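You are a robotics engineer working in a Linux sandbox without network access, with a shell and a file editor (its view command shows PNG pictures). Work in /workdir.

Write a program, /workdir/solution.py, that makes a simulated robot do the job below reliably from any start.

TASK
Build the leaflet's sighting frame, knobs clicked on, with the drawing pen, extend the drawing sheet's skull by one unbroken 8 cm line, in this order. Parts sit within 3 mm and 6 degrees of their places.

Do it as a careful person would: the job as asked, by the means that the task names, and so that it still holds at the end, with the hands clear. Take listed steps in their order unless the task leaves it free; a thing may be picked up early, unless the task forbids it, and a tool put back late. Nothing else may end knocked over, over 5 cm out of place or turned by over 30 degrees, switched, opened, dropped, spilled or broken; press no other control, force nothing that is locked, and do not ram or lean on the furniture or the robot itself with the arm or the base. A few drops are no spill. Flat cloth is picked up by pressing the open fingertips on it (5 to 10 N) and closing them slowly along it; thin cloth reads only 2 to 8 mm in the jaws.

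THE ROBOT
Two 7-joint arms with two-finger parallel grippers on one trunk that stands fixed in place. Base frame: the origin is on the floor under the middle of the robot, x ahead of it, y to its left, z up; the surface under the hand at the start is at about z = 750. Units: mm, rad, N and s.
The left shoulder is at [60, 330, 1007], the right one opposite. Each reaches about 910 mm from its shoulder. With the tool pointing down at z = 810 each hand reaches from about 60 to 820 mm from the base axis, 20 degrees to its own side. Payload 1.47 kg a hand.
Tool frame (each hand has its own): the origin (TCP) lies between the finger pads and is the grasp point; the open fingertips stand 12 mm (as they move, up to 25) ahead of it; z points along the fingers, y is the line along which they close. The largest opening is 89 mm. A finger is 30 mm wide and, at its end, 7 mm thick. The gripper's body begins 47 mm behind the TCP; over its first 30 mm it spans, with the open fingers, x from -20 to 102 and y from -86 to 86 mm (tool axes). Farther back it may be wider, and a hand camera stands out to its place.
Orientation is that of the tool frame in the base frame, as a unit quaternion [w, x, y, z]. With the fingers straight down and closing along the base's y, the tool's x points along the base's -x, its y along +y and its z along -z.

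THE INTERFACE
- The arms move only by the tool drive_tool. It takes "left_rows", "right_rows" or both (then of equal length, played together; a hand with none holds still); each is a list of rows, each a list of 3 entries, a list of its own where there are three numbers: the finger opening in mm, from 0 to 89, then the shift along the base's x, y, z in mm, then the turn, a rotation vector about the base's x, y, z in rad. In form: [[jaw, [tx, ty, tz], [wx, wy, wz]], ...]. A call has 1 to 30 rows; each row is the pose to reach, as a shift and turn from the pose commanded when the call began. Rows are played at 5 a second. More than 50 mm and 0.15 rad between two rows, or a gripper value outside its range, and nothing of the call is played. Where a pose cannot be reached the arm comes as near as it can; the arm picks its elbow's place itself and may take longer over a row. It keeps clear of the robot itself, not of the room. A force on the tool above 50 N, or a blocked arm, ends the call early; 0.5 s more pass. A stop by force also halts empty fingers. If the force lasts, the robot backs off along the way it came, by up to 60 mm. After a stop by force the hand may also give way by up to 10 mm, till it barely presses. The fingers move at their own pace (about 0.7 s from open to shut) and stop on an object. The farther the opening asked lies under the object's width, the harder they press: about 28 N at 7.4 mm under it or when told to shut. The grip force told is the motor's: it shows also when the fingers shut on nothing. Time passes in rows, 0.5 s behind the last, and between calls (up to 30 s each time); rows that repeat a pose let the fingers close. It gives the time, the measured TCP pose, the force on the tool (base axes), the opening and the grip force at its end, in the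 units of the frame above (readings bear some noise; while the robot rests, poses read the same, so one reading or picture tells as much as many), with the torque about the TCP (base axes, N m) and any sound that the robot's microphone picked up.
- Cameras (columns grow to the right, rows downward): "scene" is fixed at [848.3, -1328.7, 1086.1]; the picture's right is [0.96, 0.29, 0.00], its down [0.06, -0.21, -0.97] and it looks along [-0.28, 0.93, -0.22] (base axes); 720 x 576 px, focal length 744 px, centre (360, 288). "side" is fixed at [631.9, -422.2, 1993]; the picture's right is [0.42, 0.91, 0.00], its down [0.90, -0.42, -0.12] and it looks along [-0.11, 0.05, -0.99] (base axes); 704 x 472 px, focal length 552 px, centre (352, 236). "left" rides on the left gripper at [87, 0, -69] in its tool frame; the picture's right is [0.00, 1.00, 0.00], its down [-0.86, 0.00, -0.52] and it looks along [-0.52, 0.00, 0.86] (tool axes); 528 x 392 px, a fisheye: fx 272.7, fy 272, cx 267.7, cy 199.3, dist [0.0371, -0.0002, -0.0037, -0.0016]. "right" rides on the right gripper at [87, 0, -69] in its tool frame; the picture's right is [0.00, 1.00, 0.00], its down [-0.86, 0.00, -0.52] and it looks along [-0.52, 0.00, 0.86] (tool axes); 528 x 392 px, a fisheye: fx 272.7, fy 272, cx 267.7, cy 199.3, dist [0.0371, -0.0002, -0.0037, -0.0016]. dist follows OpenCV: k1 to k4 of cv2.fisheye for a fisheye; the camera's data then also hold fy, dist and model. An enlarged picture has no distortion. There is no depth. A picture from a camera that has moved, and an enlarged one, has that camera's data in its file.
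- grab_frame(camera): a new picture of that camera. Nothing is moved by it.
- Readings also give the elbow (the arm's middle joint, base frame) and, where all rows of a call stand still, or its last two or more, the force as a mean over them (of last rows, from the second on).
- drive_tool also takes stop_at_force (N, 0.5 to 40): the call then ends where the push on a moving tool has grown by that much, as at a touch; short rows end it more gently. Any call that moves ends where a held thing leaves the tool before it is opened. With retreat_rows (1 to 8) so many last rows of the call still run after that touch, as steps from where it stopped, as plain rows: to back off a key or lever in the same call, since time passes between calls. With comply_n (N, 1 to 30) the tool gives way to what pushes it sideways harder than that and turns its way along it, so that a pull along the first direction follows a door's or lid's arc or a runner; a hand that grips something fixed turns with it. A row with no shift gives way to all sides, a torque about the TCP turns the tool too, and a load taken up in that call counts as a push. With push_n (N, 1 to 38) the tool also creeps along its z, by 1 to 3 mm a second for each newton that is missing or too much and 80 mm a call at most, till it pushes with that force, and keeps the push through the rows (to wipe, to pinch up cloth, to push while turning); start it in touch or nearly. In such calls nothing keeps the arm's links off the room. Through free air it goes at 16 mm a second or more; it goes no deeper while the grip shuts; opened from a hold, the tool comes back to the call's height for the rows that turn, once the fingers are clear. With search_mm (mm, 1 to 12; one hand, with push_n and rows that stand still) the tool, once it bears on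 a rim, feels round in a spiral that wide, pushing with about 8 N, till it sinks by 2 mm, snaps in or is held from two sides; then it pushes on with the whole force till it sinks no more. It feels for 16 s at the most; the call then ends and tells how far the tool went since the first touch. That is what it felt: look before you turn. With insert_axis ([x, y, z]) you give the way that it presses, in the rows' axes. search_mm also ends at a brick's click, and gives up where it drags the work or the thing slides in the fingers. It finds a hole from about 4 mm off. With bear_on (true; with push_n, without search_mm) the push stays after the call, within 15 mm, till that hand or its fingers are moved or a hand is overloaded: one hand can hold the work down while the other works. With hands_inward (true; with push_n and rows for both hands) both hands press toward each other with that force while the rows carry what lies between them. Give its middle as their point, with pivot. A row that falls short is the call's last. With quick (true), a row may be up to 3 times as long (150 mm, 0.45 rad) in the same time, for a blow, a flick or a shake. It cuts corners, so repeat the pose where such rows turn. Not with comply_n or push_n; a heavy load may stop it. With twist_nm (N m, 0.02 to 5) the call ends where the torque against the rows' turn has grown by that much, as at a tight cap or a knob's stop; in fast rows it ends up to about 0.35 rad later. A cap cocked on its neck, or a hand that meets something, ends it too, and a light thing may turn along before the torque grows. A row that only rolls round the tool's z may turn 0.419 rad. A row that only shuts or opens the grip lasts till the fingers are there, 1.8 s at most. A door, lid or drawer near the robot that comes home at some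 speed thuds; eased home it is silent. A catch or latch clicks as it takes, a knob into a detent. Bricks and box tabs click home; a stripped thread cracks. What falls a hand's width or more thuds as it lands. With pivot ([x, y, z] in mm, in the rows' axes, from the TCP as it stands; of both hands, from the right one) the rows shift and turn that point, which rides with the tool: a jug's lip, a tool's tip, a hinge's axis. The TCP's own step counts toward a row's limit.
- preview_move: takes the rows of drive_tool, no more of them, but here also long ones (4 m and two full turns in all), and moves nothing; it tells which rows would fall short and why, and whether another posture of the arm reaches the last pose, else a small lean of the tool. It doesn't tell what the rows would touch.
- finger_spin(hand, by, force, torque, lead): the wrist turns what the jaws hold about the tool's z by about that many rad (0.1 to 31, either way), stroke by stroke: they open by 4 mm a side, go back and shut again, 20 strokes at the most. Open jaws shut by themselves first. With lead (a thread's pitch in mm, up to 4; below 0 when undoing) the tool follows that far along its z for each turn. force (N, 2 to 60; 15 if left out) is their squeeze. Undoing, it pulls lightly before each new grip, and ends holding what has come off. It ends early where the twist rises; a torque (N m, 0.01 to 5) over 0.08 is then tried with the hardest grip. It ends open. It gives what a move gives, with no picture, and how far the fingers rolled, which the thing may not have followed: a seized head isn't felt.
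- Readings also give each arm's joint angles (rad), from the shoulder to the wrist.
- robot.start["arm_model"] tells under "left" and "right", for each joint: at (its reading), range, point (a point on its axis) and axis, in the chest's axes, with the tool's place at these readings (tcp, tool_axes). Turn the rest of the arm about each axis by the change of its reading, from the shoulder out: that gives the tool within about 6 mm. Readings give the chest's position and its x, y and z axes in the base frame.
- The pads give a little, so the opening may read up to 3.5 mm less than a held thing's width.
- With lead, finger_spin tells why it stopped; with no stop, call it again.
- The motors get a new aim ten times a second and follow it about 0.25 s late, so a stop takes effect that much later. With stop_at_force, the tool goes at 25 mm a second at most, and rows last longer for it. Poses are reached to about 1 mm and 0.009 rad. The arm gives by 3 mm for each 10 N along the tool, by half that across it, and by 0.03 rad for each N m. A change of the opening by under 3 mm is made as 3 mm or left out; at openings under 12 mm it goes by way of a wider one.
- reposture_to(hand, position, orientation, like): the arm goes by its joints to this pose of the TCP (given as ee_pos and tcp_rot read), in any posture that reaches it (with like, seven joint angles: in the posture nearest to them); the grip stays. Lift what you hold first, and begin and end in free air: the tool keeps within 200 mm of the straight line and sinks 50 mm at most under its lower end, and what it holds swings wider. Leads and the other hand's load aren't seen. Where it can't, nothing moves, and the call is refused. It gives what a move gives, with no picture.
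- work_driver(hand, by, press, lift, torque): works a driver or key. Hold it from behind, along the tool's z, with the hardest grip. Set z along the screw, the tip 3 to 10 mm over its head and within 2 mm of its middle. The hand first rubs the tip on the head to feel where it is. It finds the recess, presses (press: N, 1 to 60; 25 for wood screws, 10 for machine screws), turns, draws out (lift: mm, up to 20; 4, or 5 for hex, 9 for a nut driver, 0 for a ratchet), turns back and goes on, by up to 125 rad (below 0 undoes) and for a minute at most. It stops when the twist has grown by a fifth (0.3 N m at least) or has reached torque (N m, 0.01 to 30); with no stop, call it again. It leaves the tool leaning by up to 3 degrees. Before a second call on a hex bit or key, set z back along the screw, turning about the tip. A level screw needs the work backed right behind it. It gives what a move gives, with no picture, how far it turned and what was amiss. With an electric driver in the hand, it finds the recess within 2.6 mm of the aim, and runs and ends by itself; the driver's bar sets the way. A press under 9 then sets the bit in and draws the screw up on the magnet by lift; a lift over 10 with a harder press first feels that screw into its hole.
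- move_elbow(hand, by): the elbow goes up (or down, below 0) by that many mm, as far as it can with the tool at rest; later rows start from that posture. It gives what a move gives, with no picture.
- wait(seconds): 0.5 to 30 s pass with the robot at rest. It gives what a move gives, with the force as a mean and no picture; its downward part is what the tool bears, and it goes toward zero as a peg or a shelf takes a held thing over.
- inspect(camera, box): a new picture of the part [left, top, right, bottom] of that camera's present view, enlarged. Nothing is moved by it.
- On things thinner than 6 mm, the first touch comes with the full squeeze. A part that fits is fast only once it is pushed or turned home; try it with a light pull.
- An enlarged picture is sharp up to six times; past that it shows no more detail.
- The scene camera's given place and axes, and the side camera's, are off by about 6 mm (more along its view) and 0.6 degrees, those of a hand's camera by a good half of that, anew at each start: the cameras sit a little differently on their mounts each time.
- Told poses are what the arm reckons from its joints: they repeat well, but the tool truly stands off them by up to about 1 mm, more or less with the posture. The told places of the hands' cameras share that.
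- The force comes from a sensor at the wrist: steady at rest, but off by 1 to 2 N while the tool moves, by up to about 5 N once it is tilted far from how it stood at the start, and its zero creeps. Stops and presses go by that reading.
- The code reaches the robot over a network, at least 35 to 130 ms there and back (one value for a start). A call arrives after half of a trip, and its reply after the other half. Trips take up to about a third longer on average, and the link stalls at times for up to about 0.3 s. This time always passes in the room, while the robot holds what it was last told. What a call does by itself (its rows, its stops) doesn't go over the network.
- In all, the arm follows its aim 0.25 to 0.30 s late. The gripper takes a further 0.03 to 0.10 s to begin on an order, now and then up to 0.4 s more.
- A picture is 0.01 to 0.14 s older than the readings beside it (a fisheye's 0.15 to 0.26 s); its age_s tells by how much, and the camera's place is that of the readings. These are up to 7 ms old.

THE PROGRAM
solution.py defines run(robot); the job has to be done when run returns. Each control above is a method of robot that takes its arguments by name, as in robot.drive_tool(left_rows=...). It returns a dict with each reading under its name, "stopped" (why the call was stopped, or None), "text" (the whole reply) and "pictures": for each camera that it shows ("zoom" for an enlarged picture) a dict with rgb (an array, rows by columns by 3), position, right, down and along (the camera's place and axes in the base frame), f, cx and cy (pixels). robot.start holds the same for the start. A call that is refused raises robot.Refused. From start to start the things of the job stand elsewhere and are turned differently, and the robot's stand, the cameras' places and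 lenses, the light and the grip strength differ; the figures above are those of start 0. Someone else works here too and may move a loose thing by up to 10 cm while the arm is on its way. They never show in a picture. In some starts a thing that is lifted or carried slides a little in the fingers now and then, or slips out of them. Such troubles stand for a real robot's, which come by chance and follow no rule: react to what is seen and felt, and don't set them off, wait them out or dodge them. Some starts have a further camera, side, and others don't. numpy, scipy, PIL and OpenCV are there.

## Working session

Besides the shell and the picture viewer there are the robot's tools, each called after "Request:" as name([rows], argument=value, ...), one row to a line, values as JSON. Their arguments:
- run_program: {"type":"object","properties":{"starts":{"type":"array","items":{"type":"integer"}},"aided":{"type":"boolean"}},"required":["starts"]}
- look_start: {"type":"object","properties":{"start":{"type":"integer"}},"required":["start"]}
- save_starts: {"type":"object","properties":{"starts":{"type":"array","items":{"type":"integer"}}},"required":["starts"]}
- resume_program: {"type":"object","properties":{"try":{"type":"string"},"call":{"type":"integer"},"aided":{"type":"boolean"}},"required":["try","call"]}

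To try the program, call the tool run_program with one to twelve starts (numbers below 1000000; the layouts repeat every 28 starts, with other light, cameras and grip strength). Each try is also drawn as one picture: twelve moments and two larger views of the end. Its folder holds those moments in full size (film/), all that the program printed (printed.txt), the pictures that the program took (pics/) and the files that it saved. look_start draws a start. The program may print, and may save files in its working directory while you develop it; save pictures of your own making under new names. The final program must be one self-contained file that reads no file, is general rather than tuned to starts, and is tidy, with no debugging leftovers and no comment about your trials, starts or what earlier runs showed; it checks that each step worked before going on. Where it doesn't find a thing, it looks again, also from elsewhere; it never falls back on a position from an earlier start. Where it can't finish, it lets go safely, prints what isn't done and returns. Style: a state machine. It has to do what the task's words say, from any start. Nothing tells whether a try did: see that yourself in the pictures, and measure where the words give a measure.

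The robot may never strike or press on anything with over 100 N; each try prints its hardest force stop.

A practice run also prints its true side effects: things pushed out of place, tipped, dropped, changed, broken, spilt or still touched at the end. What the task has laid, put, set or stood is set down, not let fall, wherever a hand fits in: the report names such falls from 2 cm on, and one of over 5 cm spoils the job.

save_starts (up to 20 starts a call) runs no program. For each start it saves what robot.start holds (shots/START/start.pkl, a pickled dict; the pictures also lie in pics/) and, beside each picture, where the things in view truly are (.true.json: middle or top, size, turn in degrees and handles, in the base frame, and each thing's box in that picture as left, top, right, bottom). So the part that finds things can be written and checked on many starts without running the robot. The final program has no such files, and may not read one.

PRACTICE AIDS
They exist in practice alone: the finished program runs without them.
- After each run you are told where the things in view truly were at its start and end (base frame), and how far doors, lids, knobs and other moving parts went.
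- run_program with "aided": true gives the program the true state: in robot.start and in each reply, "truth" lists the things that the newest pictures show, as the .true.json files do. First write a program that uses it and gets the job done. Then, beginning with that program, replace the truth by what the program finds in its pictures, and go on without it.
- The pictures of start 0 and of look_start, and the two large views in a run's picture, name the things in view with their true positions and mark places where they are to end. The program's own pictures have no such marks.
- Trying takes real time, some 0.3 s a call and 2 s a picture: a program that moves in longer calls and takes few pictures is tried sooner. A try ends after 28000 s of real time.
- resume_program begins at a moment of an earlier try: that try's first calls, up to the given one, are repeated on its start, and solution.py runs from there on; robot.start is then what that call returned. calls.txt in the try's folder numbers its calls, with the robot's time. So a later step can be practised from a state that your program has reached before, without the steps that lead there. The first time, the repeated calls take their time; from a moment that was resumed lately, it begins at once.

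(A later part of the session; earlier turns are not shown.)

Request:
run_program(starts=[0])

```text
start 0: the program ran to its end; ended at 146 s after 96 calls; force stops 1, the hardest at 150 N; side effects: sf leaflet is still touched; picture: runs/017_start0/film.png
truly, at the start (base frame, mm): frame base middle [391.0, -287.0, 761.0], turned 0.0 degrees; grooved post middle [463.0, 27.0, 836.0], turned -79.0 degrees; grooved post middle [477.0, -47.0, 836.0], turned -79.0 degrees; bottom rail middle [304.0, 144.0, 778.0], turned -79.0 degrees; grid pane middle [436.0, 164.0, 806.0], turned -79.0 degrees; top rail middle [370.0, 146.0, 780.0], turned -79.0 degrees; sight rod middle [402.0, 0.0, 790.0], turned -79.0 degrees; sight sleeve middle [464.0, -183.0, 770.0], turned -40.0 degrees; peep sight middle [305.0, 32.0, 792.0], turned -79.0 degrees; post knob middle [330.0, -24.0, 778.0], turned -79.0 degrees; post knob middle [341.0, -83.0, 778.0], turned -79.0 degrees; drawing pen middle [697.0, -75.0, 756.0], turned -173.0 degrees; drawing sheet middle [700.0, -204.0, 750.0], its own corners [[552.0, 1.0, 750.0], [550.0, -410.0, 758.0], [848.0, -410.0, 754.0], [848.0, 10.0, 754.0]], 100% lying open; frame board middle [375.0, 66.0, 764.0], turned -79.0 degrees; pen cap middle [690.0, -16.0, 758.0], turned -173.0 degrees; brown wrapping paper middle [674.0, 253.0, 752.0], its own corners [[553.0, 365.0, 750.0], [608.0, 141.0, 752.0], [800.0, 129.0, 753.0], [740.0, 434.0, 756.0]], 100% lying open
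truly, at the end (base frame, mm): frame base middle [389.0, -251.0, 761.0], turned 8.0 degrees; grooved post middle [461.0, -189.0, 836.0], turned 8.0 degrees; grooved post middle [302.0, -212.0, 836.0], turned 9.0 degrees; bottom rail middle [382.0, -203.0, 782.0], turned 8.0 degrees; grid pane middle [382.0, -200.0, 844.0], turned -172.0 degrees; top rail middle [370.0, 146.0, 780.0], turned -79.0 degrees; sight rod middle [402.0, 0.0, 790.0], turned -79.0 degrees; sight sleeve middle [449.0, -118.0, 770.0], turned -42.0 degrees; peep sight middle [305.0, 32.0, 792.0], turned -79.0 degrees; post knob middle [330.0, -24.0, 778.0], turned -79.0 degrees; post knob middle [341.0, -83.0, 778.0], turned -79.0 degrees; drawing pen middle [697.0, -75.0, 756.0], turned -173.0 degrees; drawing sheet middle [700.0, -204.0, 750.0], its own corners [[552.0, 1.0, 750.0], [550.0, -410.0, 758.0], [848.0, -410.0, 754.0], [848.0, 10.0, 754.0]], 100% lying open; frame leaflet middle [409.0, -537.0, 883.0], turned -82.0 degrees; graphite pencil middle [666.0, -473.0, 754.0], turned -2.0 degrees; dip pen middle [665.0, -527.0, 754.0], turned 95.0 degrees
SUMMARY seated 4 calls 96 events ['96:the right arm was stopped on its way: stopped (right hand): the force on the tool passed its limit at 150 N (the readings are from after the stop); the commanded pose is now the measured one']
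```

```bash
cd /workdir; ls; ls src dev; wc -l src/*.py; dev/pl 017 'check grid' | tail -40
```

```text
dev
m.png
m1.png
pics
runs
shots
solution.py
src
start0
tab.py
tab2.py
dev:
_built.py
build.py
cal1.pkl
cal1.py
cal2.py
cal3.py
cal4.py
core.py
fit0.py
g.py
lay.pkl
lay.py
lay2.pkl
lib0.py
m_collect.py
m_debug.py
mont.py
pl
tune.py
v1.py
vf.py

src:
a_geometry.py
b_shapes.py
b_solids.py
c_fit.py
d_parts.py
e_search.py
f_arm.py
g_plan.py
h_bench.py
j_job.py
   90 src/a_geometry.py
  138 src/b_shapes.py
   52 src/b_solids.py
  182 src/c_fit.py
  149 src/d_parts.py
   74 src/e_search.py
  171 src/f_arm.py
   65 src/g_plan.py
   47 src/h_bench.py
  215 src/j_job.py
 1183 total
 == check grid pane
 fit#31 grid pane s=0.67 d=[-1.0 -0.9 -0.5] r=[-6 0 3] at=[391.8 -237.1 791.3]
 == choose grid pane
 95 t143 repos l -> [149.9 699.8 1150.3] F[0.1 0.4 0.3] w88.1 g0 
 == approach top rail
 96 t146 repos r -> [423.4 -354.7 970.9] F[-0.3 1.2 5.0] w83.5 g1 stopped (right) the force on the tool passed its limit at 150 N (the readings are from after the stop); {'stops so far': '1,
 posture differs [-0.13 0.01 0.10 2.00 -0.05 1.57 0.95] [0.99 0.43 0.00 1.77 0.00 0.95 -0.76]
 !! TROUBLE the right arm was stopped on its way: stopped (right) the force on the tool passed its limit at 150 N (the readings are from after the stop); the commanded pose is now the measur
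```

```bash
cd /workdir; cat src/f_arm.py src/g_plan.py
```

```text
# ---------------------------------------------------------------------------- arms

class ArmModel:
    """Kinematics of one arm, for postures with the elbow up and the third joint at zero."""

    FREE = [0, 1, 3, 4, 5, 6]
    STRAIGHT_ELBOW = 0.4

    def __init__(self, start, side):
        told = start['arm_model'][side]
        chest = np.eye(4)
        chest[:3, :3], chest[:3, 3] = np.transpose(start['chest axes']), start['chest position']
        self.rest, self.limits = np.array(told['at']), np.array(told['range'])
        self.points = apply(chest, told['point'])
        self.axes = unit(np.array(told['axis']) @ chest[:3, :3].T)
        turn = Rotation.from_matrix(np.transpose(told['tool_axes'])).as_rotvec()
        self.tool = chest @ pose(told['tcp'], turn)

    def forward(self, joints):
        """The tool's pose, and a point on each joint's axis with its direction."""
        turns = Rotation.from_rotvec(self.axes * (joints - self.rest)[:, None]).as_matrix()
        T, step, points, axes = np.eye(4), np.eye(4), [], []
        for turn, point, axis in zip(turns, self.points, self.axes):
            points.append(apply(T, point))
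            axes.append(T[:3, :3] @ axis)
            step[:3, :3], step[:3, 3] = turn, point - turn @ point
            T = T @ step
        return T @ self.tool, np.array(points), np.array(axes)

    def solve(self, T):
        """Joint angles for a tool pose, or None where it is out of reach."""
        out = T[:3, 3] - self.points[0]
        joints = np.array([self.axes[0, 2] * np.arctan2(out[1], out[0]), 0.2, 0, 1.6, 0, 1.3, 0])
        now, _, axes = self.forward(joints)
        joints[6] = turn_between(now, T) @ axes[6]
        for _ in range(25):
            now, points, axes = self.forward(joints)
            miss = np.r_[(T[:3, 3] - now[:3, 3]) / 300, turn_between(now, T)]
            if np.abs(miss).max() < 1e-3:
                joints[6] = wrap(joints[6])
                return joints if self.margin(joints) > 0 else None
            slope = np.vstack([np.cross(axes, now[:3, 3] - points).T / 300, axes.T])[:, self.FREE]
            step = np.linalg.solve(slope.T @ slope + 1e-3 * np.eye(6), slope.T @ miss)
            joints[self.FREE] += step * min(1.0, 0.5 / np.abs(step).max())
        return None

    def solids(self, joints, opening):
        """The hand, wrist and forearm in a posture."""
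        T, points, _ = self.forward(joints)
        return [*T @ hand_solids(opening), beam(points[3], points[4], 55, 60), beam(points[4], points[6], 55, 60)]

    def margin(self, joints):
        """How far, in rad, a posture is from joint limits and from a straight elbow or wrist."""
        return min((joints - self.limits[:, 0]).min(), (self.limits[:, 1] - joints).min(),
                   joints[3] - self.STRAIGHT_ELBOW - 0.2, joints[5] - 0.1)


class Arm:
    """One arm with its gripper and hand camera."""

    def __init__(self, robot, side):
        self.robot, self.side = robot, side
        self.model = ArmModel(robot.start, side)
        self.reply = robot.start
        self.aim = self.tool
        self.jaw = self.opening
        self.lens = robot.start['pictures'][side]
        self.told_mount = inverse(self.model.tool) @ camera_pose(self.lens)
        self.mount = self.told_mount
        self.settled = True

    def _read(self, name):
        return np.array(self.reply[f'{self.side}_{name}'], float)

    @property
    def tool(self):
        w, x, y, z = self._read('tcp_rot')
        return pose(self._read('ee_pos'), Rotation.from_quat([x, y, z, w]).as_rotvec())

    @property
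    def joints(self):
        return self._read('joint angles')

    @property
    def force(self):
        return self._read('contact_force')

    @property
    def opening(self):
        return float(self._read('gripper_width'))

    def _call(self, control, aim, **arguments):
        """Run a control; returns why it was stopped, or None."""
        self.reply = getattr(self.robot, control)(**arguments)
        self.settled = False
        stopped = self.reply['stopped']
        self.aim = self.tool if stopped or aim is None else aim
        return stopped

    def follow(self, poses, **options):
        """Drive through the poses, one to a row."""
        rows = [[float(self.jaw), (T[:3, 3] - self.aim[:3, 3]).tolist(),
                 turn_between(self.aim, T).tolist()] for T in poses]
        aim = None if 'push_n' in options or 'comply_n' in options else poses[-1]
        return self._call('drive_tool', aim, **{f'{self.side}_rows': rows}, **options)

    def move(self, T, step=30.0, **options):
        """Go straight to a pose, at `step` mm to a row or as near to that as one call allows."""
        shift, turn = T[:3, 3] - self.aim[:3, 3], turn_between(self.aim, T)
        n = int(np.clip(np.ceil(max(norm(shift) / step, norm(turn) / 0.1)), 1, 30))
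        start = self.aim
        return self.follow([pose(start[:3, 3] + shift * k / n, turn * k / n) @ shifted(start, -start[:3, 3])
                            for k in range(1, n + 1)], **options)

    def swing(self, T, joints):
        """Go to a pose by the joints."""
        x, y, z, w = Rotation.from_matrix(T[:3, :3]).as_quat()
        return self._call('reposture_to', T, hand=self.side, position=T[:3, 3].tolist(),
                          orientation=[float(w), float(x), float(y), float(z)], like=joints.tolist())

    def set_jaw(self, opening):
        self.jaw = opening
        return self.follow([self.aim] * 2)

    def rest(self):
        """Let the arm come to rest; the force is then read as a mean."""
        return self._call('wait', self.aim, seconds=0.5)

    def _shot(self, picture):
        tool = camera_pose(picture) @ inverse(self.told_mount)
        return Shot(picture, tool @ self.mount, tool, self.opening)

    def _settle(self):
        if not self.settled:
            time.sleep(0.35)
            self.settled = True

    def look(self):
        self._settle()
        return self._shot(self.robot.grab_frame(camera=self.side)['pictures'][self.side])

    def zoom(self, points, margin=10.0):
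        """An enlarged picture of these points with `margin` mm round them; None if out of view."""
        view = Shot(self.lens, self.tool @ self.mount, self.tool, self.opening)
        points = np.atleast_2d(points)
        pixels = view.project(points)
        spare = (margin * self.lens['f'] / norm(points - view.eye))[:, None]
        low = np.maximum((pixels - spare).min(0), 0)
        high = np.minimum((pixels + spare).max(0), view.size)
        if np.any(high - low < 4):
            return None
        half = np.minimum(max(44, (high - low).max() / 2), view.size / 2)
        middle = np.clip((low + high) / 2, half, view.size - half)
        self._settle()
        box = np.rint(np.r_[middle - half, middle + half]).astype(int).tolist()
        return self._shot(self.robot.inspect(camera=self.side, box=box)['pictures']['zoom'])

    def calibrate(self):
        """Find how the camera sits on the hand from its view of the open fingers."""
        outline, views = finger_outline(self.opening), []
        for side in (-1, 1):
            finger = [(x, side * (self.opening / 2 + 3), z) for x, z in ((16, 11), (-15, -18))]
            shot = self.zoom(apply(self.tool, finger), 8)
            views.append((Shot(shot.picture, self.told_mount, np.eye(4), shot.opening), outline))
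        found = fit_shape(views, np.eye(4), [5, 5, 5, 0.012, 0.012, 0.012], frame=self.told_mount)
        if found.support < 0.7:
            return False
        self.mount = inverse(found.pose) @ self.told_mount
        return True


# ---------------------------------------------------------------------------- planning

JAW_PLAY = 14.0         # how much wider than a part the jaws open round it
WIDE_OPEN = 88.0
HOVER = 12.0            # how far over the frame a part is held while it is lined up


def strain(arm, T, rise, opening, obstacles):
    """How awkward it is to come straight down to T from `rise` over it; infinite if impossible."""
    postures = []
    for dz in (rise, 0):
        postures.append(arm.model.solve(raised(T, dz)))
        if postures[-1] is None:
            return np.inf
    path = [raised(T, dz) @ hand_solids(opening) for dz in np.arange(0, rise + 15, 15)]
    room = gaps(np.concatenate([*path, arm.model.solids(postures[-1], opening)]), obstacles)
    if room.min() < 1:
        return np.inf
    return 2 * np.exp(-room / 8).sum() + 3 * np.exp(-min(map(arm.model.margin, postures)) / 0.15)


def turned_poses(T, turns):
    return [T @ pose(turn=UP * 2 * np.pi * k / turns) for k in range(turns)]


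def easiest(arm, poses, grip, rise, opening, obstacles):
    """Of a part's equivalent poses, the one that is easiest to come down to, with its strain."""
    strains = [strain(arm, T @ grip, rise, opening, obstacles) for T in poses]
    return poses[np.argmin(strains)], min(strains)


def within_reach(arm, T):
    """T, drawn toward the shoulder as far as it takes to be reached, and its posture."""
    inward = unit((arm.model.points[0] - T[:3, 3]) * [1, 1, 0])
    for distance in range(0, 200, 20):
        joints = arm.model.solve(shifted(T, distance * inward))
        if joints is not None:
            return shifted(T, distance * inward), joints
    return None, None


def find_route(arm, goal, obstacles, load=()):
    """Two poses with their postures: straight to the first, by the joints to the second, then
    straight to the goal.  `load` holds the solids that are carried, in the tool frame."""
    carried = np.array([*hand_solids(max(arm.opening, arm.jaw)), *load])

    def straight_is_clear(end, via):
        steps = np.linspace(end, via, 2 + int(norm((via - end)[:3, 3]) / 15))
        needed = np.minimum(gaps(end @ carried, obstacles) - 1, 8)
        return np.all(gaps([T @ carried for T in steps], obstacles) >= needed)

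    for z in np.arange(min(arm.aim[2, 3], goal[2, 3]), 1250, 30):
        (first, q1), (second, q2) = (within_reach(arm, at_height(T, max(z, T[2, 3]))) for T in (arm.aim, goal))
        if first is None:
            first, q1 = at_height(arm.aim, max(z, arm.aim[2, 3])), arm.joints
        if second is None:
            continue
        swept = [box for q in np.linspace(q1, q2, 40)
                 for box in (*arm.model.solids(q, 0)[-2:], *arm.model.forward(q)[0] @ carried)]
        if (gaps(swept, obstacles).min() > 20 and straight_is_clear(arm.aim, first)
                and straight_is_clear(goal, second)):
            return first, second, q2
    raise Trouble('there is no free way for the arm')
```

```bash
cd /workdir; cat src/j_job.py src/h_bench.py
```

```text
# ---------------------------------------------------------------------------- the job

GOOD_FIT = 0.25
ON_A_TOP = (3, 3, 0.5, 0.002, 0.002, 0.03)          # priors for fit_shape
IN_A_SLOT = (2, 2, 0.3, 0.025, 0.005, 0.02)
IN_THE_JAWS = (3, 0.4, 3, 0.008, 0.05, 0.008)


class Job:
    """The state machine.  Each state is a method that returns the next state, or None at the end."""

    def __init__(self, robot):
        self.robot = robot
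        self.left, self.right = Arm(robot, 'left'), Arm(robot, 'right')
        self.arm = self.right
        self.parked = set()
        self.bench = Bench()
        self.part = None
        self.held = None            # the held part's pose in the tool frame

    def run(self):
        state = self.calibrate
        while state:
            state = state()

    # ------------------------------------------------------------------ getting about

    def travel(self, goal):
        """Take the working hand, and what it holds, to a pose by a free way."""
        arm, carrying = self.arm, self.held is not None
        load = [self.held @ box for box in self.part.solids] if carrying else []
        first, second, joints = find_route(arm, goal, self.bench.obstacles(self.part if carrying else None), load)
        stopped = norm((first - arm.aim)[:3, 3]) > 1 and arm.move(first)
        stopped = stopped or arm.swing(second, joints)
        stopped = stopped or norm((goal - second)[:3, 3]) > 1 and arm.move(goal)
        if stopped:
            raise Trouble(f'the {arm.side} arm was stopped on its way: {stopped}')

    def take_turn(self, arm):
        """Make `arm` the working one, with the other parked at its side."""
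        self.arm = self.left if arm is self.right else self.right
        if self.arm not in self.parked:
            side = 1 if self.arm is self.left else -1
            self.travel(hand_down((150, 700 * side, 1150), 0.4 * side))
        self.arm, self.parked = arm, {self.arm}

    def overview(self, arm, x, y):
        """A picture from high over a point of the table."""
        self.arm = arm
        self.parked.discard(arm)
        self.travel(hand_down((x, y, 1090), 0.0, 0.35))
        return arm.look()

    # ------------------------------------------------------------------ finding things

    def calibrate(self):
        for arm in (self.left, self.right):
            if not arm.calibrate():
                raise Trouble(f'the {arm.side} camera does not show its fingers')
        return self.survey

    def survey(self):
        bench = self.bench
        for arm in (self.left, self.right):
            arm.move(at_height(arm.aim, max(arm.aim[2, 3], 1090)))
        right, left = self.overview(self.right, 400, -220), self.overview(self.left, 400, 170)
        for thing, shot, y, reach, yaws in ((bench.board, left, 100, 300, np.arange(-180, 0, 2)),
                                            (bench.base, right, -150, 330, np.arange(0, 360, 3)),
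                                            (bench.leaflet, right, -600, 220, np.arange(-110, -70, 2))):
            guesses = search_outline(shot, thing.shape, flat(400, y, TABLE_Z), reach, np.radians(yaws), 3)
            found = best_fit([shot], thing.shape, guesses, ON_A_TOP)
            if found.support < GOOD_FIT:
                raise Trouble(f'the {thing.name} was not found')
            thing.pose = found.pose
        for part in bench.parts:
            part.pose = bench.slot(part)
        for part in bench.parts:
            if part.tint:
                middle = part.pose[:3, 3] + UP * part.height / 2
                if not any(search_colour(shot, part.tint, 1.8 * part.height, middle, 10 + part.height)
                           for shot in (left, right)):
                    around = np.array([400, -150, TABLE_Z + part.height / 2])
                    for spot in search_colour(right, part.tint, 1.8 * part.height, around, 330):
                        if np.any(np.abs(apply(inverse(bench.board.pose), spot)[:2]) > (180, 115)):
                            part.pose = flat(*spot[:2], TABLE_Z)
                            break
        return self.choose

    # ------------------------------------------------------------------ one part

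    def choose(self):
        """Pick the next part, and the arm and grip that suit both its place and its seat."""
        bench = self.bench
        self.part = part = next((part for part in bench.parts if not part.seated), None)
        if part is None:
            return None
        obstacles, ways = bench.obstacles(part), []
        seats = turned_poses(raised(bench.seat(part), part.fall), part.turns)
        for arm in (self.left, self.right):
            for rank, grip in enumerate(part.grips):
                start, picking = easiest(arm, turned_poses(part.pose, part.turns), grip, 70,
                                         part.width + JAW_PLAY, obstacles)
                if picking < np.inf:
                    end, placing = easiest(arm, seats, grip, max(60, part.entry + HOVER - part.fall),
                                           part.width + 8, obstacles)
                    ways.append((picking + placing + 0.1 * rank + 0.3 * (arm is not self.arm), arm, grip, start, end))
        cost, arm, self.grip, start, end = min(ways, key=lambda way: way[0], default=[np.inf] * 5)
        if cost == np.inf:
            raise Trouble(f'no grip on the {part.name} reaches its seat')
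        part.pose, self.seat_turn = start, yaw_of(inverse(bench.seat(part)) @ end)
        self.take_turn(arm)
        return self.approach

    def approach(self):
        """Hover over the part and see exactly where it is."""
        arm, part = self.arm, self.part
        hover = raised(part.pose @ self.grip, 70)
        self.travel(shifted(hover, part.peek * hover[:3, 1] * np.sign(hover[:3, 1] @ (arm.model.points[0] - hover[:3, 3]))))
        shot = arm.zoom(corners(part), 10)
        others = self.bench.screens(part)
        if part.slot[2] < 18:
            others.append((self.bench.board.pose, self.bench.board.shape))
        found = fit_shape([(shot, part.shape)], part.pose, IN_A_SLOT if not part.tint else (5, 5, 0.3, 0, 0, 0), others=others)
        if found.support < GOOD_FIT:
            raise Trouble(f'the {part.name} is not where it was')
        foot = apply(found.pose, UP * (0 if part.peek else part.height / 2))
        part.pose = flat(*foot[:2], part.pose[2, 3], yaw_of(found.pose))
        return self.grasp

    def grasp(self):
        arm, part = self.arm, self.part
        goal = part.pose @ self.grip
        arm.set_jaw(part.width + JAW_PLAY)
        arm.move(raised(goal, 50))
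        if arm.move(goal, 10, stop_at_force=6):
            raise Trouble(f'the fingers met something beside the {part.name}')
        arm.set_jaw(0)
        if not -3.5 < arm.opening - part.width < 1.5:
            raise Trouble(f'the fingers missed the {part.name}')
        self.held = inverse(self.grip)
        arm.zoom(corners(part), 8)
        if arm.move(raised(arm.aim, 30), 10):
            raise Trouble(f'the {part.name} does not come free')
        return self.carry

    def goal(self):
        """Where the tool has to be for the held part to sit in its seat."""
        seat = self.bench.seat(self.part) @ pose(turn=UP * self.seat_turn)
        return shifted(seat, self.lean) @ inverse(self.held)

    def carry(self):
        self.lean = np.zeros(3)
        self.travel(raised(self.goal(), self.part.entry + HOVER))
        return self.align

    def align(self):
        """See how the part lies in the jaws and where its seat is, and line them up."""
        arm, part, bench = self.arm, self.part, self.bench
        base, eye = bench.base, (arm.tool @ arm.mount)[:3, 3]
        mate = min(part.mates, key=lambda mate: norm(mate.pose[:3, 3] - eye), default=None)
        mouth = apply(mate.pose, UP * (mate.height - 8)) if mate else apply(bench.seat(part), UP * part.entry)
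        close = arm.zoom([mouth, mouth + HOVER * UP], 18)
        whole = arm.zoom(corners(part, arm.tool @ self.held), 8)
        found = fit_shape([(whole, part.shape), (close, part.shape)], whole.tool @ self.held, IN_THE_JAWS, whole.tool)
        if found.support < GOOD_FIT:
            raise Trouble(f'the {part.name} is not in the jaws as it was')
        self.held, part.pose = inverse(whole.tool) @ found.pose, found.pose
        shots = [arm.zoom(corners(base), 5), close]
        found = fit_shape([(shot, base.shape) for shot in shots], flat(*base.pose[:2, 3], TABLE_Z, yaw_of(base.pose)), (2, 2, 0.2, 0.001, 0.001, 0.015),
                          others=bench.screens())
        if found.support < GOOD_FIT:
            raise Trouble('the base is not where it was')
        bench.move_base(found.pose)
        if mate:
            found = fit_shape([(close, mate.shape)], mate.pose, (1, 1, 0.3, 0.003, 0.003, 0.01), shifted(mate.pose, mouth - mate.pose[:3, 3]),
                              bench.screens(mate))
            if found.support > GOOD_FIT and len(part.mates) == 1:
                self.lean = apply(found.pose @ inverse(mate.pose), mouth) - apply(bench.seat(mate), UP * (mate.height - 8))
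        arm.move(raised(self.goal(), part.entry + 2), 10)
        return self.insert

    def insert(self):
        arm, part = self.arm, self.part
        goal = self.goal()
        arm.move(raised(goal, part.fall or -3), 5, stop_at_force=5)
        if (arm.tool - goal)[2, 3] > part.entry - 4 and part.name != 'knob':
            arm.follow([arm.aim] * 2, push_n=8, search_mm=3, insert_axis=[0, 0, -1])
            arm.move(at_height(goal, arm.tool[2, 3] + 1))
            arm.move(raised(goal, part.fall or -3), 5, stop_at_force=5)
        short = (arm.tool - goal)[2, 3] - part.fall
        if part.name == 'knob':
            arm.move(raised(goal, -12), 1, stop_at_force=38)
            short = (arm.tool - goal)[2, 3]
        if short > 3.5:
            raise Trouble(f'the {part.name} stops {short:.1f} mm short of its seat')
        return self.release

    def release(self):
        arm, part = self.arm, self.part
        arm.set_jaw(part.width + 8)
        part.pose, part.seated, self.held = self.goal() @ self.held, True, None
        arm.move(raised(arm.aim, max(60, part.entry + HOVER - part.fall)), 20)
        arm.set_jaw(WIDE_OPEN)
        return self.check

    def check(self):
        arm, part = self.arm, self.part
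        shot = arm.zoom(corners(part), 10)
        others = [*self.bench.screens(part), (self.bench.base.pose, self.bench.base.shape)]
        found = fit_shape([(shot, part.shape)], part.pose, (1.5, 1.5, 1.5, 0.015, 0.015, 0.03), others=others)
        return self.choose


def run(robot):
    Job(robot).run()
# ---------------------------------------------------------------------------- the bench

class Bench:
    """Where everything on the table is believed to be."""

    def __init__(self):
        self.table = Thing('table', None, [upright(1500, 1500, 30)], flat(0, 0, TABLE_Z - 30))
        self.board = Thing('board', plate_shape(180, 115, 18), [upright(180, 115, 18)])
        self.base = Thing('base', base_shape(), [upright(100, 75, 22)])
        self.leaflet = Thing('leaflet', leaflet_shape(), [
            upright(210, 97, 3), beam((0, -96, 0), (0, 40, 268), 16, 212), solid((-160, -40, 0), (160, 97, 200))])
        self.parts = kit()

    def things(self, *but):
        return [thing for thing in (self.table, self.board, self.base, self.leaflet, *self.parts)
                if thing.pose is not None and thing not in but]

    def obstacles(self, *but):
        return np.array([thing.pose @ box for thing in self.things(*but) for box in thing.solids])

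    def screens(self, *but):
        """The parts that may hide something from a camera."""
        return [(part.pose, part.shape) for part in self.things(*but) if isinstance(part, Part)]

    def move_base(self, T):
        for part in self.parts:
            if part.seated:
                part.pose = T @ inverse(self.base.pose) @ part.pose
        self.base.pose = T

    def seat(self, part):
        return self.base.pose @ pose(part.seat)

    def slot(self, part):
        return self.board.pose @ pose(part.slot)


def corners(thing, T=None):
    signs = np.stack(np.meshgrid(*[(-1, 1)] * 3), -1).reshape(-1, 3)
    return np.concatenate([apply((thing.pose if T is None else T) @ box, signs) for box in thing.solids])


def best_fit(shots, shape, guesses, prior, others=()):
    fits = [fit_shape([(shot, shape) for shot in shots], T, prior, others=others) for T in guesses]
    return max(fits, key=lambda fit: fit.support, default=Fit(None, 0.0, None))
```

```bash
cd /workdir; cat src/a_geometry.py src/b_shapes.py src/b_solids.py
```

```text
"""Builds the leaflet's sighting frame, then extends the skull sketch with the drawing pen.

Units are mm, rad, N and s.  A pose is a 4 x 4 matrix in the base frame unless its name or
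comment says otherwise.  Everything is found with the two hand cameras: coarsely by colour and
pattern on a rectified view of the table, then finely by fitting the edges of the parts' shapes.
"""
import time
from dataclasses import dataclass, field

import cv2
import numpy as np
from scipy.ndimage import gaussian_filter1d
from scipy.spatial.transform import Rotation

UP = np.array([0.0, 0.0, 1.0])


class Trouble(Exception):
    """A step did not work out."""


# ---------------------------------------------------------------------------- poses

def pose(shift=(0, 0, 0), turn=(0, 0, 0)):
    T = np.eye(4)
    T[:3, :3] = Rotation.from_rotvec(turn).as_matrix()
    T[:3, 3] = shift
    return T


def flat(x, y, z, yaw=0.0):
    return pose((x, y, z), (0, 0, yaw))


def inverse(T):
    return np.linalg.inv(T)


def apply(T, points):
    return np.asarray(points, float) @ T[:3, :3].T + T[:3, 3]


def shifted(T, by):
    T = T.copy()
    T[:3, 3] += by
    return T


def raised(T, dz):
    return shifted(T, UP * dz)


def at_height(T, z):
    return raised(T, z - T[2, 3])


def turn_between(A, B):
    """The rotation vector, in base axes, that takes A's orientation to B's."""
    return Rotation.from_matrix(B[:3, :3] @ A[:3, :3].T).as_rotvec()


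def yaw_of(T):
    return np.arctan2(T[1, 0], T[0, 0])


def lean_of(T):
    return np.arccos(np.clip(T[2, 2], -1, 1))


def norm(v):
    return np.linalg.norm(v, axis=-1)


def unit(v):
    v = np.asarray(v, float)
    return v / np.maximum(norm(v), 1e-9)[..., None]


def wrap(angle, period=2 * np.pi):
    return (angle + period / 2) % period - period / 2


def hand_down(point, yaw=0.0, pitch=0.0, roll=0.0):
    """A tool pose whose fingers point down, with the camera looking toward `yaw`.

    A positive pitch leans the hand away from its camera's side, which lifts the camera.
    """
    return flat(*point, yaw) @ pose(turn=(roll, 0, 0)) @ pose(turn=(0, np.pi + pitch, 0))


# ---------------------------------------------------------------------------- shapes

class Shape:
    """The edges that a thing shows to a camera, and the solids that hide what is behind it."""

    SPACING = 2.0

    def __init__(self, on_hand=False):
        self.on_hand = on_hand
        self.marks, self.cones, self.boxes, self.drums = [], [], [], []

    def _mark(self, points, along, faces, dark=0.0, sharp=True):
        """Edge points between two faces; unless sharp, they show only as part of the outline."""
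        columns = (points, along, dark, faces[0], faces[-1], sharp)
        self.marks.append(np.stack([np.broadcast_to(c, points.shape) for c in columns], 1))
        return self

    def line(self, a, b, faces=(0.0,), dark=0.0, spacing=SPACING):
        """A straight edge; `dark` points to its darker side where that is known."""
        a, b = np.array(a, float), np.array(b, float)
        n = max(2, int(norm(b - a) / spacing))
        return self._mark(a + (b - a) * ((np.arange(n) + 0.5) / n)[:, None], unit(b - a), faces, dark)

    def hole(self, centre, radius):
        """The rim of a round hole in an upward face."""
        out = circle(max(16, int(5 * radius)))
        return self._mark(centre + radius * out, np.cross(UP, out), [UP], -out)

    def block(self, low, high):
        self.boxes.append((low, high))
        return self

    def box(self, low, high, axes=(0, 1, 2), spacing=SPACING):
        """A block with its edges along the given axes."""
        corners, eye = np.array([low, high], float), np.eye(3)
        for k in axes:
            i, j = (k + 1) % 3, (k + 2) % 3
            for si, sj in ((0, 0), (0, 1), (1, 0), (1, 1)):
                ends = corners.copy()
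                ends[:, i], ends[:, j] = corners[si, i], corners[sj, j]
                self.line(*ends, [eye[i] * (2 * si - 1), eye[j] * (2 * sj - 1)], spacing=spacing)
        return self.block(low, high)

    def dark_bar(self, low, high, axis, spacing):
        """The outline of a dark bar along an axis, too thin to hide anything."""
        bar = Shape().box(low, high, (axis,), spacing)
        for marks in bar.marks:
            faces = marks[0, 3:5]
            self._mark(marks[:, 0], marks[:, 1], faces, -faces.sum(0), sharp=False)
        return self

    def turned(self, *profile):
        """A body turned about z, from its (radius, height) corners going up the outside."""
        corners = np.array(profile, float)
        normals = unit(np.diff(corners, axis=0) @ [[0, -1], [1, 0]])
        for (radius, z), pair in zip(corners[1:], zip(normals, normals[1:])):
            out = circle(max(16, int(5 * radius)))
            self._mark(radius * out + z * UP, np.cross(UP, out), [n[0] * out + n[1] * UP for n in pair],
                       sharp=pair[0] @ pair[1] < 0.75)
        for a, b, normal in zip(corners, corners[1:], normals):
            if normal[0] > 0.05:
                self.cones.append((a, b, normal))
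                cuts = np.linspace(a, b, 2 + int(abs(a[0] - b[0])))
                self.drums += [(min(p[0], q[0]), p[1], q[1]) for p, q in zip(cuts, cuts[1:])]
        return self

    def edges(self, eye):
        """Points, directions and dark sides of the edges visible from `eye`."""
        marks = np.concatenate(self.marks)
        facing = np.einsum('nfi,ni->nf', marks[:, 3:5], unit(eye - marks[:, 0]))
        shown = (facing.max(1) > 0.02) & ((marks[:, 5, 0] > 0) | (facing.min(1) < 0))
        found = [marks[shown | ~marks[:, 3].any(1), :3]]
        for a, b, normal in self.cones:
            cosine = (a[0] - normal[1] / normal[0] * (eye[2] - a[1])) / max(norm(eye[:2]), 1e-6)
            n = max(1, int(norm(b - a) / self.SPACING * 1.5))
            for side in (-1, 1) if abs(cosine) < 1 else ():
                angle = np.arctan2(eye[1], eye[0]) + side * np.arccos(cosine)
                axes = np.array([[np.cos(angle), np.sin(angle), 0], UP])
                points = (a + (b - a) * ((np.arange(n) + 0.5) / n)[:, None]) @ axes
                found.append(np.stack([points, 0 * points + unit(b - a) @ axes, 0 * points], 1))
        found = np.concatenate(found)
        found = found[~self.hides(found[:, 0], eye, slack=0.3)]
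        return found[:, 0], found[:, 1], found[:, 2]

    def hides(self, points, eye, slack=0.0):
        """Which points have one of the solids, shrunk by `slack`, between them and the eye."""
        ray = eye - points
        ray = np.where(np.abs(ray) < 1e-9, 1e-9, ray)
        points = points + slack * unit(ray)
        hidden = np.zeros(points.shape[:-1], bool)
        for low, high in np.array(self.boxes, float):
            a, b = (low + slack - points) / ray, (high - slack - points) / ray
            enter, leave = np.minimum(a, b).max(-1), np.maximum(a, b).min(-1)
            hidden |= (enter < leave) & (leave > 0) & (enter < 1)
        spot, level = points[..., :2], ray[..., :2]
        nearest = -np.sum(spot * level, -1) / np.sum(level ** 2, -1)
        for radius, z0, z1 in self.drums:
            a, b = (z0 - points[..., 2]) / ray[..., 2], (z1 - points[..., 2]) / ray[..., 2]
            first, last = np.maximum(np.minimum(a, b), 0), np.minimum(np.maximum(a, b), 1)
            gap = norm(spot + np.clip(nearest, first, last)[..., None] * level)
            hidden |= (first < last) & (gap < radius - slack)
        return hidden


def circle(count):
    angle = np.linspace(0, 2 * np.pi, count, endpoint=False)
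    return np.column_stack([np.cos(angle), np.sin(angle), 0 * angle])


def fingertip(opening):
    """How far the fingertips stand ahead of the TCP; they swing on 55 mm links."""
    return np.sqrt(55 ** 2 - (opening / 2 - 9) ** 2) - 30.1


def finger_outline(opening):
    """The fingers' outline as the hand camera sees it, in the tool frame."""
    shape, h, tip = Shape(on_hand=True), opening / 2, fingertip(opening) - 1
    for a, b, dark in (((-14.6, h, tip - 30), (-14.6, h, tip - 4), (0, 1, 0)),
                       ((-12, h, tip), (11, h, tip), (0, 0, -1)),
                       ((16, h + 6.93, tip - 14), (16, h + 6.93, tip - 4), (0, -1, 0)),
                       ((16, h + 2.5, tip - 1.2), (16, h + 6, tip - 1.2), (0, 0, -1))):
        for side in ((1, 1, 1), (1, -1, 1)):
            shape.line(np.multiply(a, side), np.multiply(b, side), dark=np.multiply(dark, side),
                       spacing=0.8)
    return shape


def finger_blocks(opening):
    """The fingers, their links and the palm in the tool frame, a little enlarged."""
    shape, h, tip = Shape(), opening / 2, fingertip(opening)
    for side in (-1, 1):
        for x, y0, y1, z1 in ((17.5, h - 0.8, h + 8, tip + 1), (12, h, h + 16, tip - 8),
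                              (17, h + 5, h + 48, tip - 36), (17, 7, 60, -40)):
            ys = sorted((side * y0, side * y1))
            shape.block((-x, ys[0], -80), (x, ys[1], z1))
    return shape.block((-30, -55, -150), (33, 55, -44))


# ---------------------------------------------------------------------------- clearance
# A solid is a box given as a 4 x 4 matrix: its three half edges, then its middle.

FAR = 60.0


def solid(low, high):
    low, high = np.array(low, float), np.array(high, float)
    return pose((low + high) / 2) @ np.diag([*np.abs(high - low) / 2, 1])


def upright(half_x, half_y, height):
    return solid((-half_x, -half_y, 0), (half_x, half_y, height))


def beam(a, b, half_thick, half_wide):
    """A box from point a to point b, whose width lies level."""
    a, b = np.array(a, float), np.array(b, float)
    side = unit(np.cross(b - a, UP) + 1e-6)
    T = pose((a + b) / 2)
    T[:3, :3] = np.column_stack([(b - a) / 2, half_wide * side, half_thick * unit(np.cross(b - a, side))])
    return T


def gaps(moving, fixed):
    """For each fixed solid, a lower bound of its distance from the moving ones, FAR at most."""
    moving, fixed = np.reshape(moving, (-1, 4, 4))[:, :3], np.reshape(fixed, (-1, 4, 4))[:, :3]
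    between = moving[:, None, :, 3] - fixed[None, :, :, 3]
    spans = np.abs(moving[:, None, :, :3]).sum(-1) + np.abs(fixed[None, :, :, :3]).sum(-1)
    i, j = np.nonzero(np.all(np.abs(between) < spans + FAR, axis=-1))
    a, b = moving[i, :, :3].transpose(0, 2, 1), fixed[j, :, :3].transpose(0, 2, 1)
    axes = unit(np.concatenate([a, b, np.cross(a[:, :, None], b[:, None]).reshape(-1, 9, 3)], 1))
    reach = np.abs(axes @ np.concatenate([a, b], 1).transpose(0, 2, 1)).sum(-1)
    apart = np.abs(axes @ between[i, j, :, None])[..., 0] - reach
    found = np.full(len(fixed), FAR)
    np.minimum.at(found, j, apart.max(1, initial=-FAR))
    return found


def hand_solids(opening):
    """The gripper, its camera and the last joint in the tool frame."""
    h, tip = opening / 2, fingertip(opening)
    found = [solid((-20, -50, -77), (29, 50, -47)), solid((-37, -50, -152), (37, 50, -77)),
             solid((-56, -17, -119), (-33, 17, -82)), solid((-50, -50, -260), (50, 50, -152)),
             beam((80.5, 0, -89), (102, 0, -77), 12.5, 14), beam((36, 0, -122), (82, 0, -92), 7, 14)]
    for side in (-1, 1):
        found += [solid((-16, side * h, tip - 40), (16, side * (h + 7.5), tip)),
                  solid((-12, side * h, tip - 40), (12, side * (h + 16), tip - 8)),
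                  solid((-19, side * h, -80), (19, side * max(60, h + 42), tip - 37))]
    return np.array(found)
```

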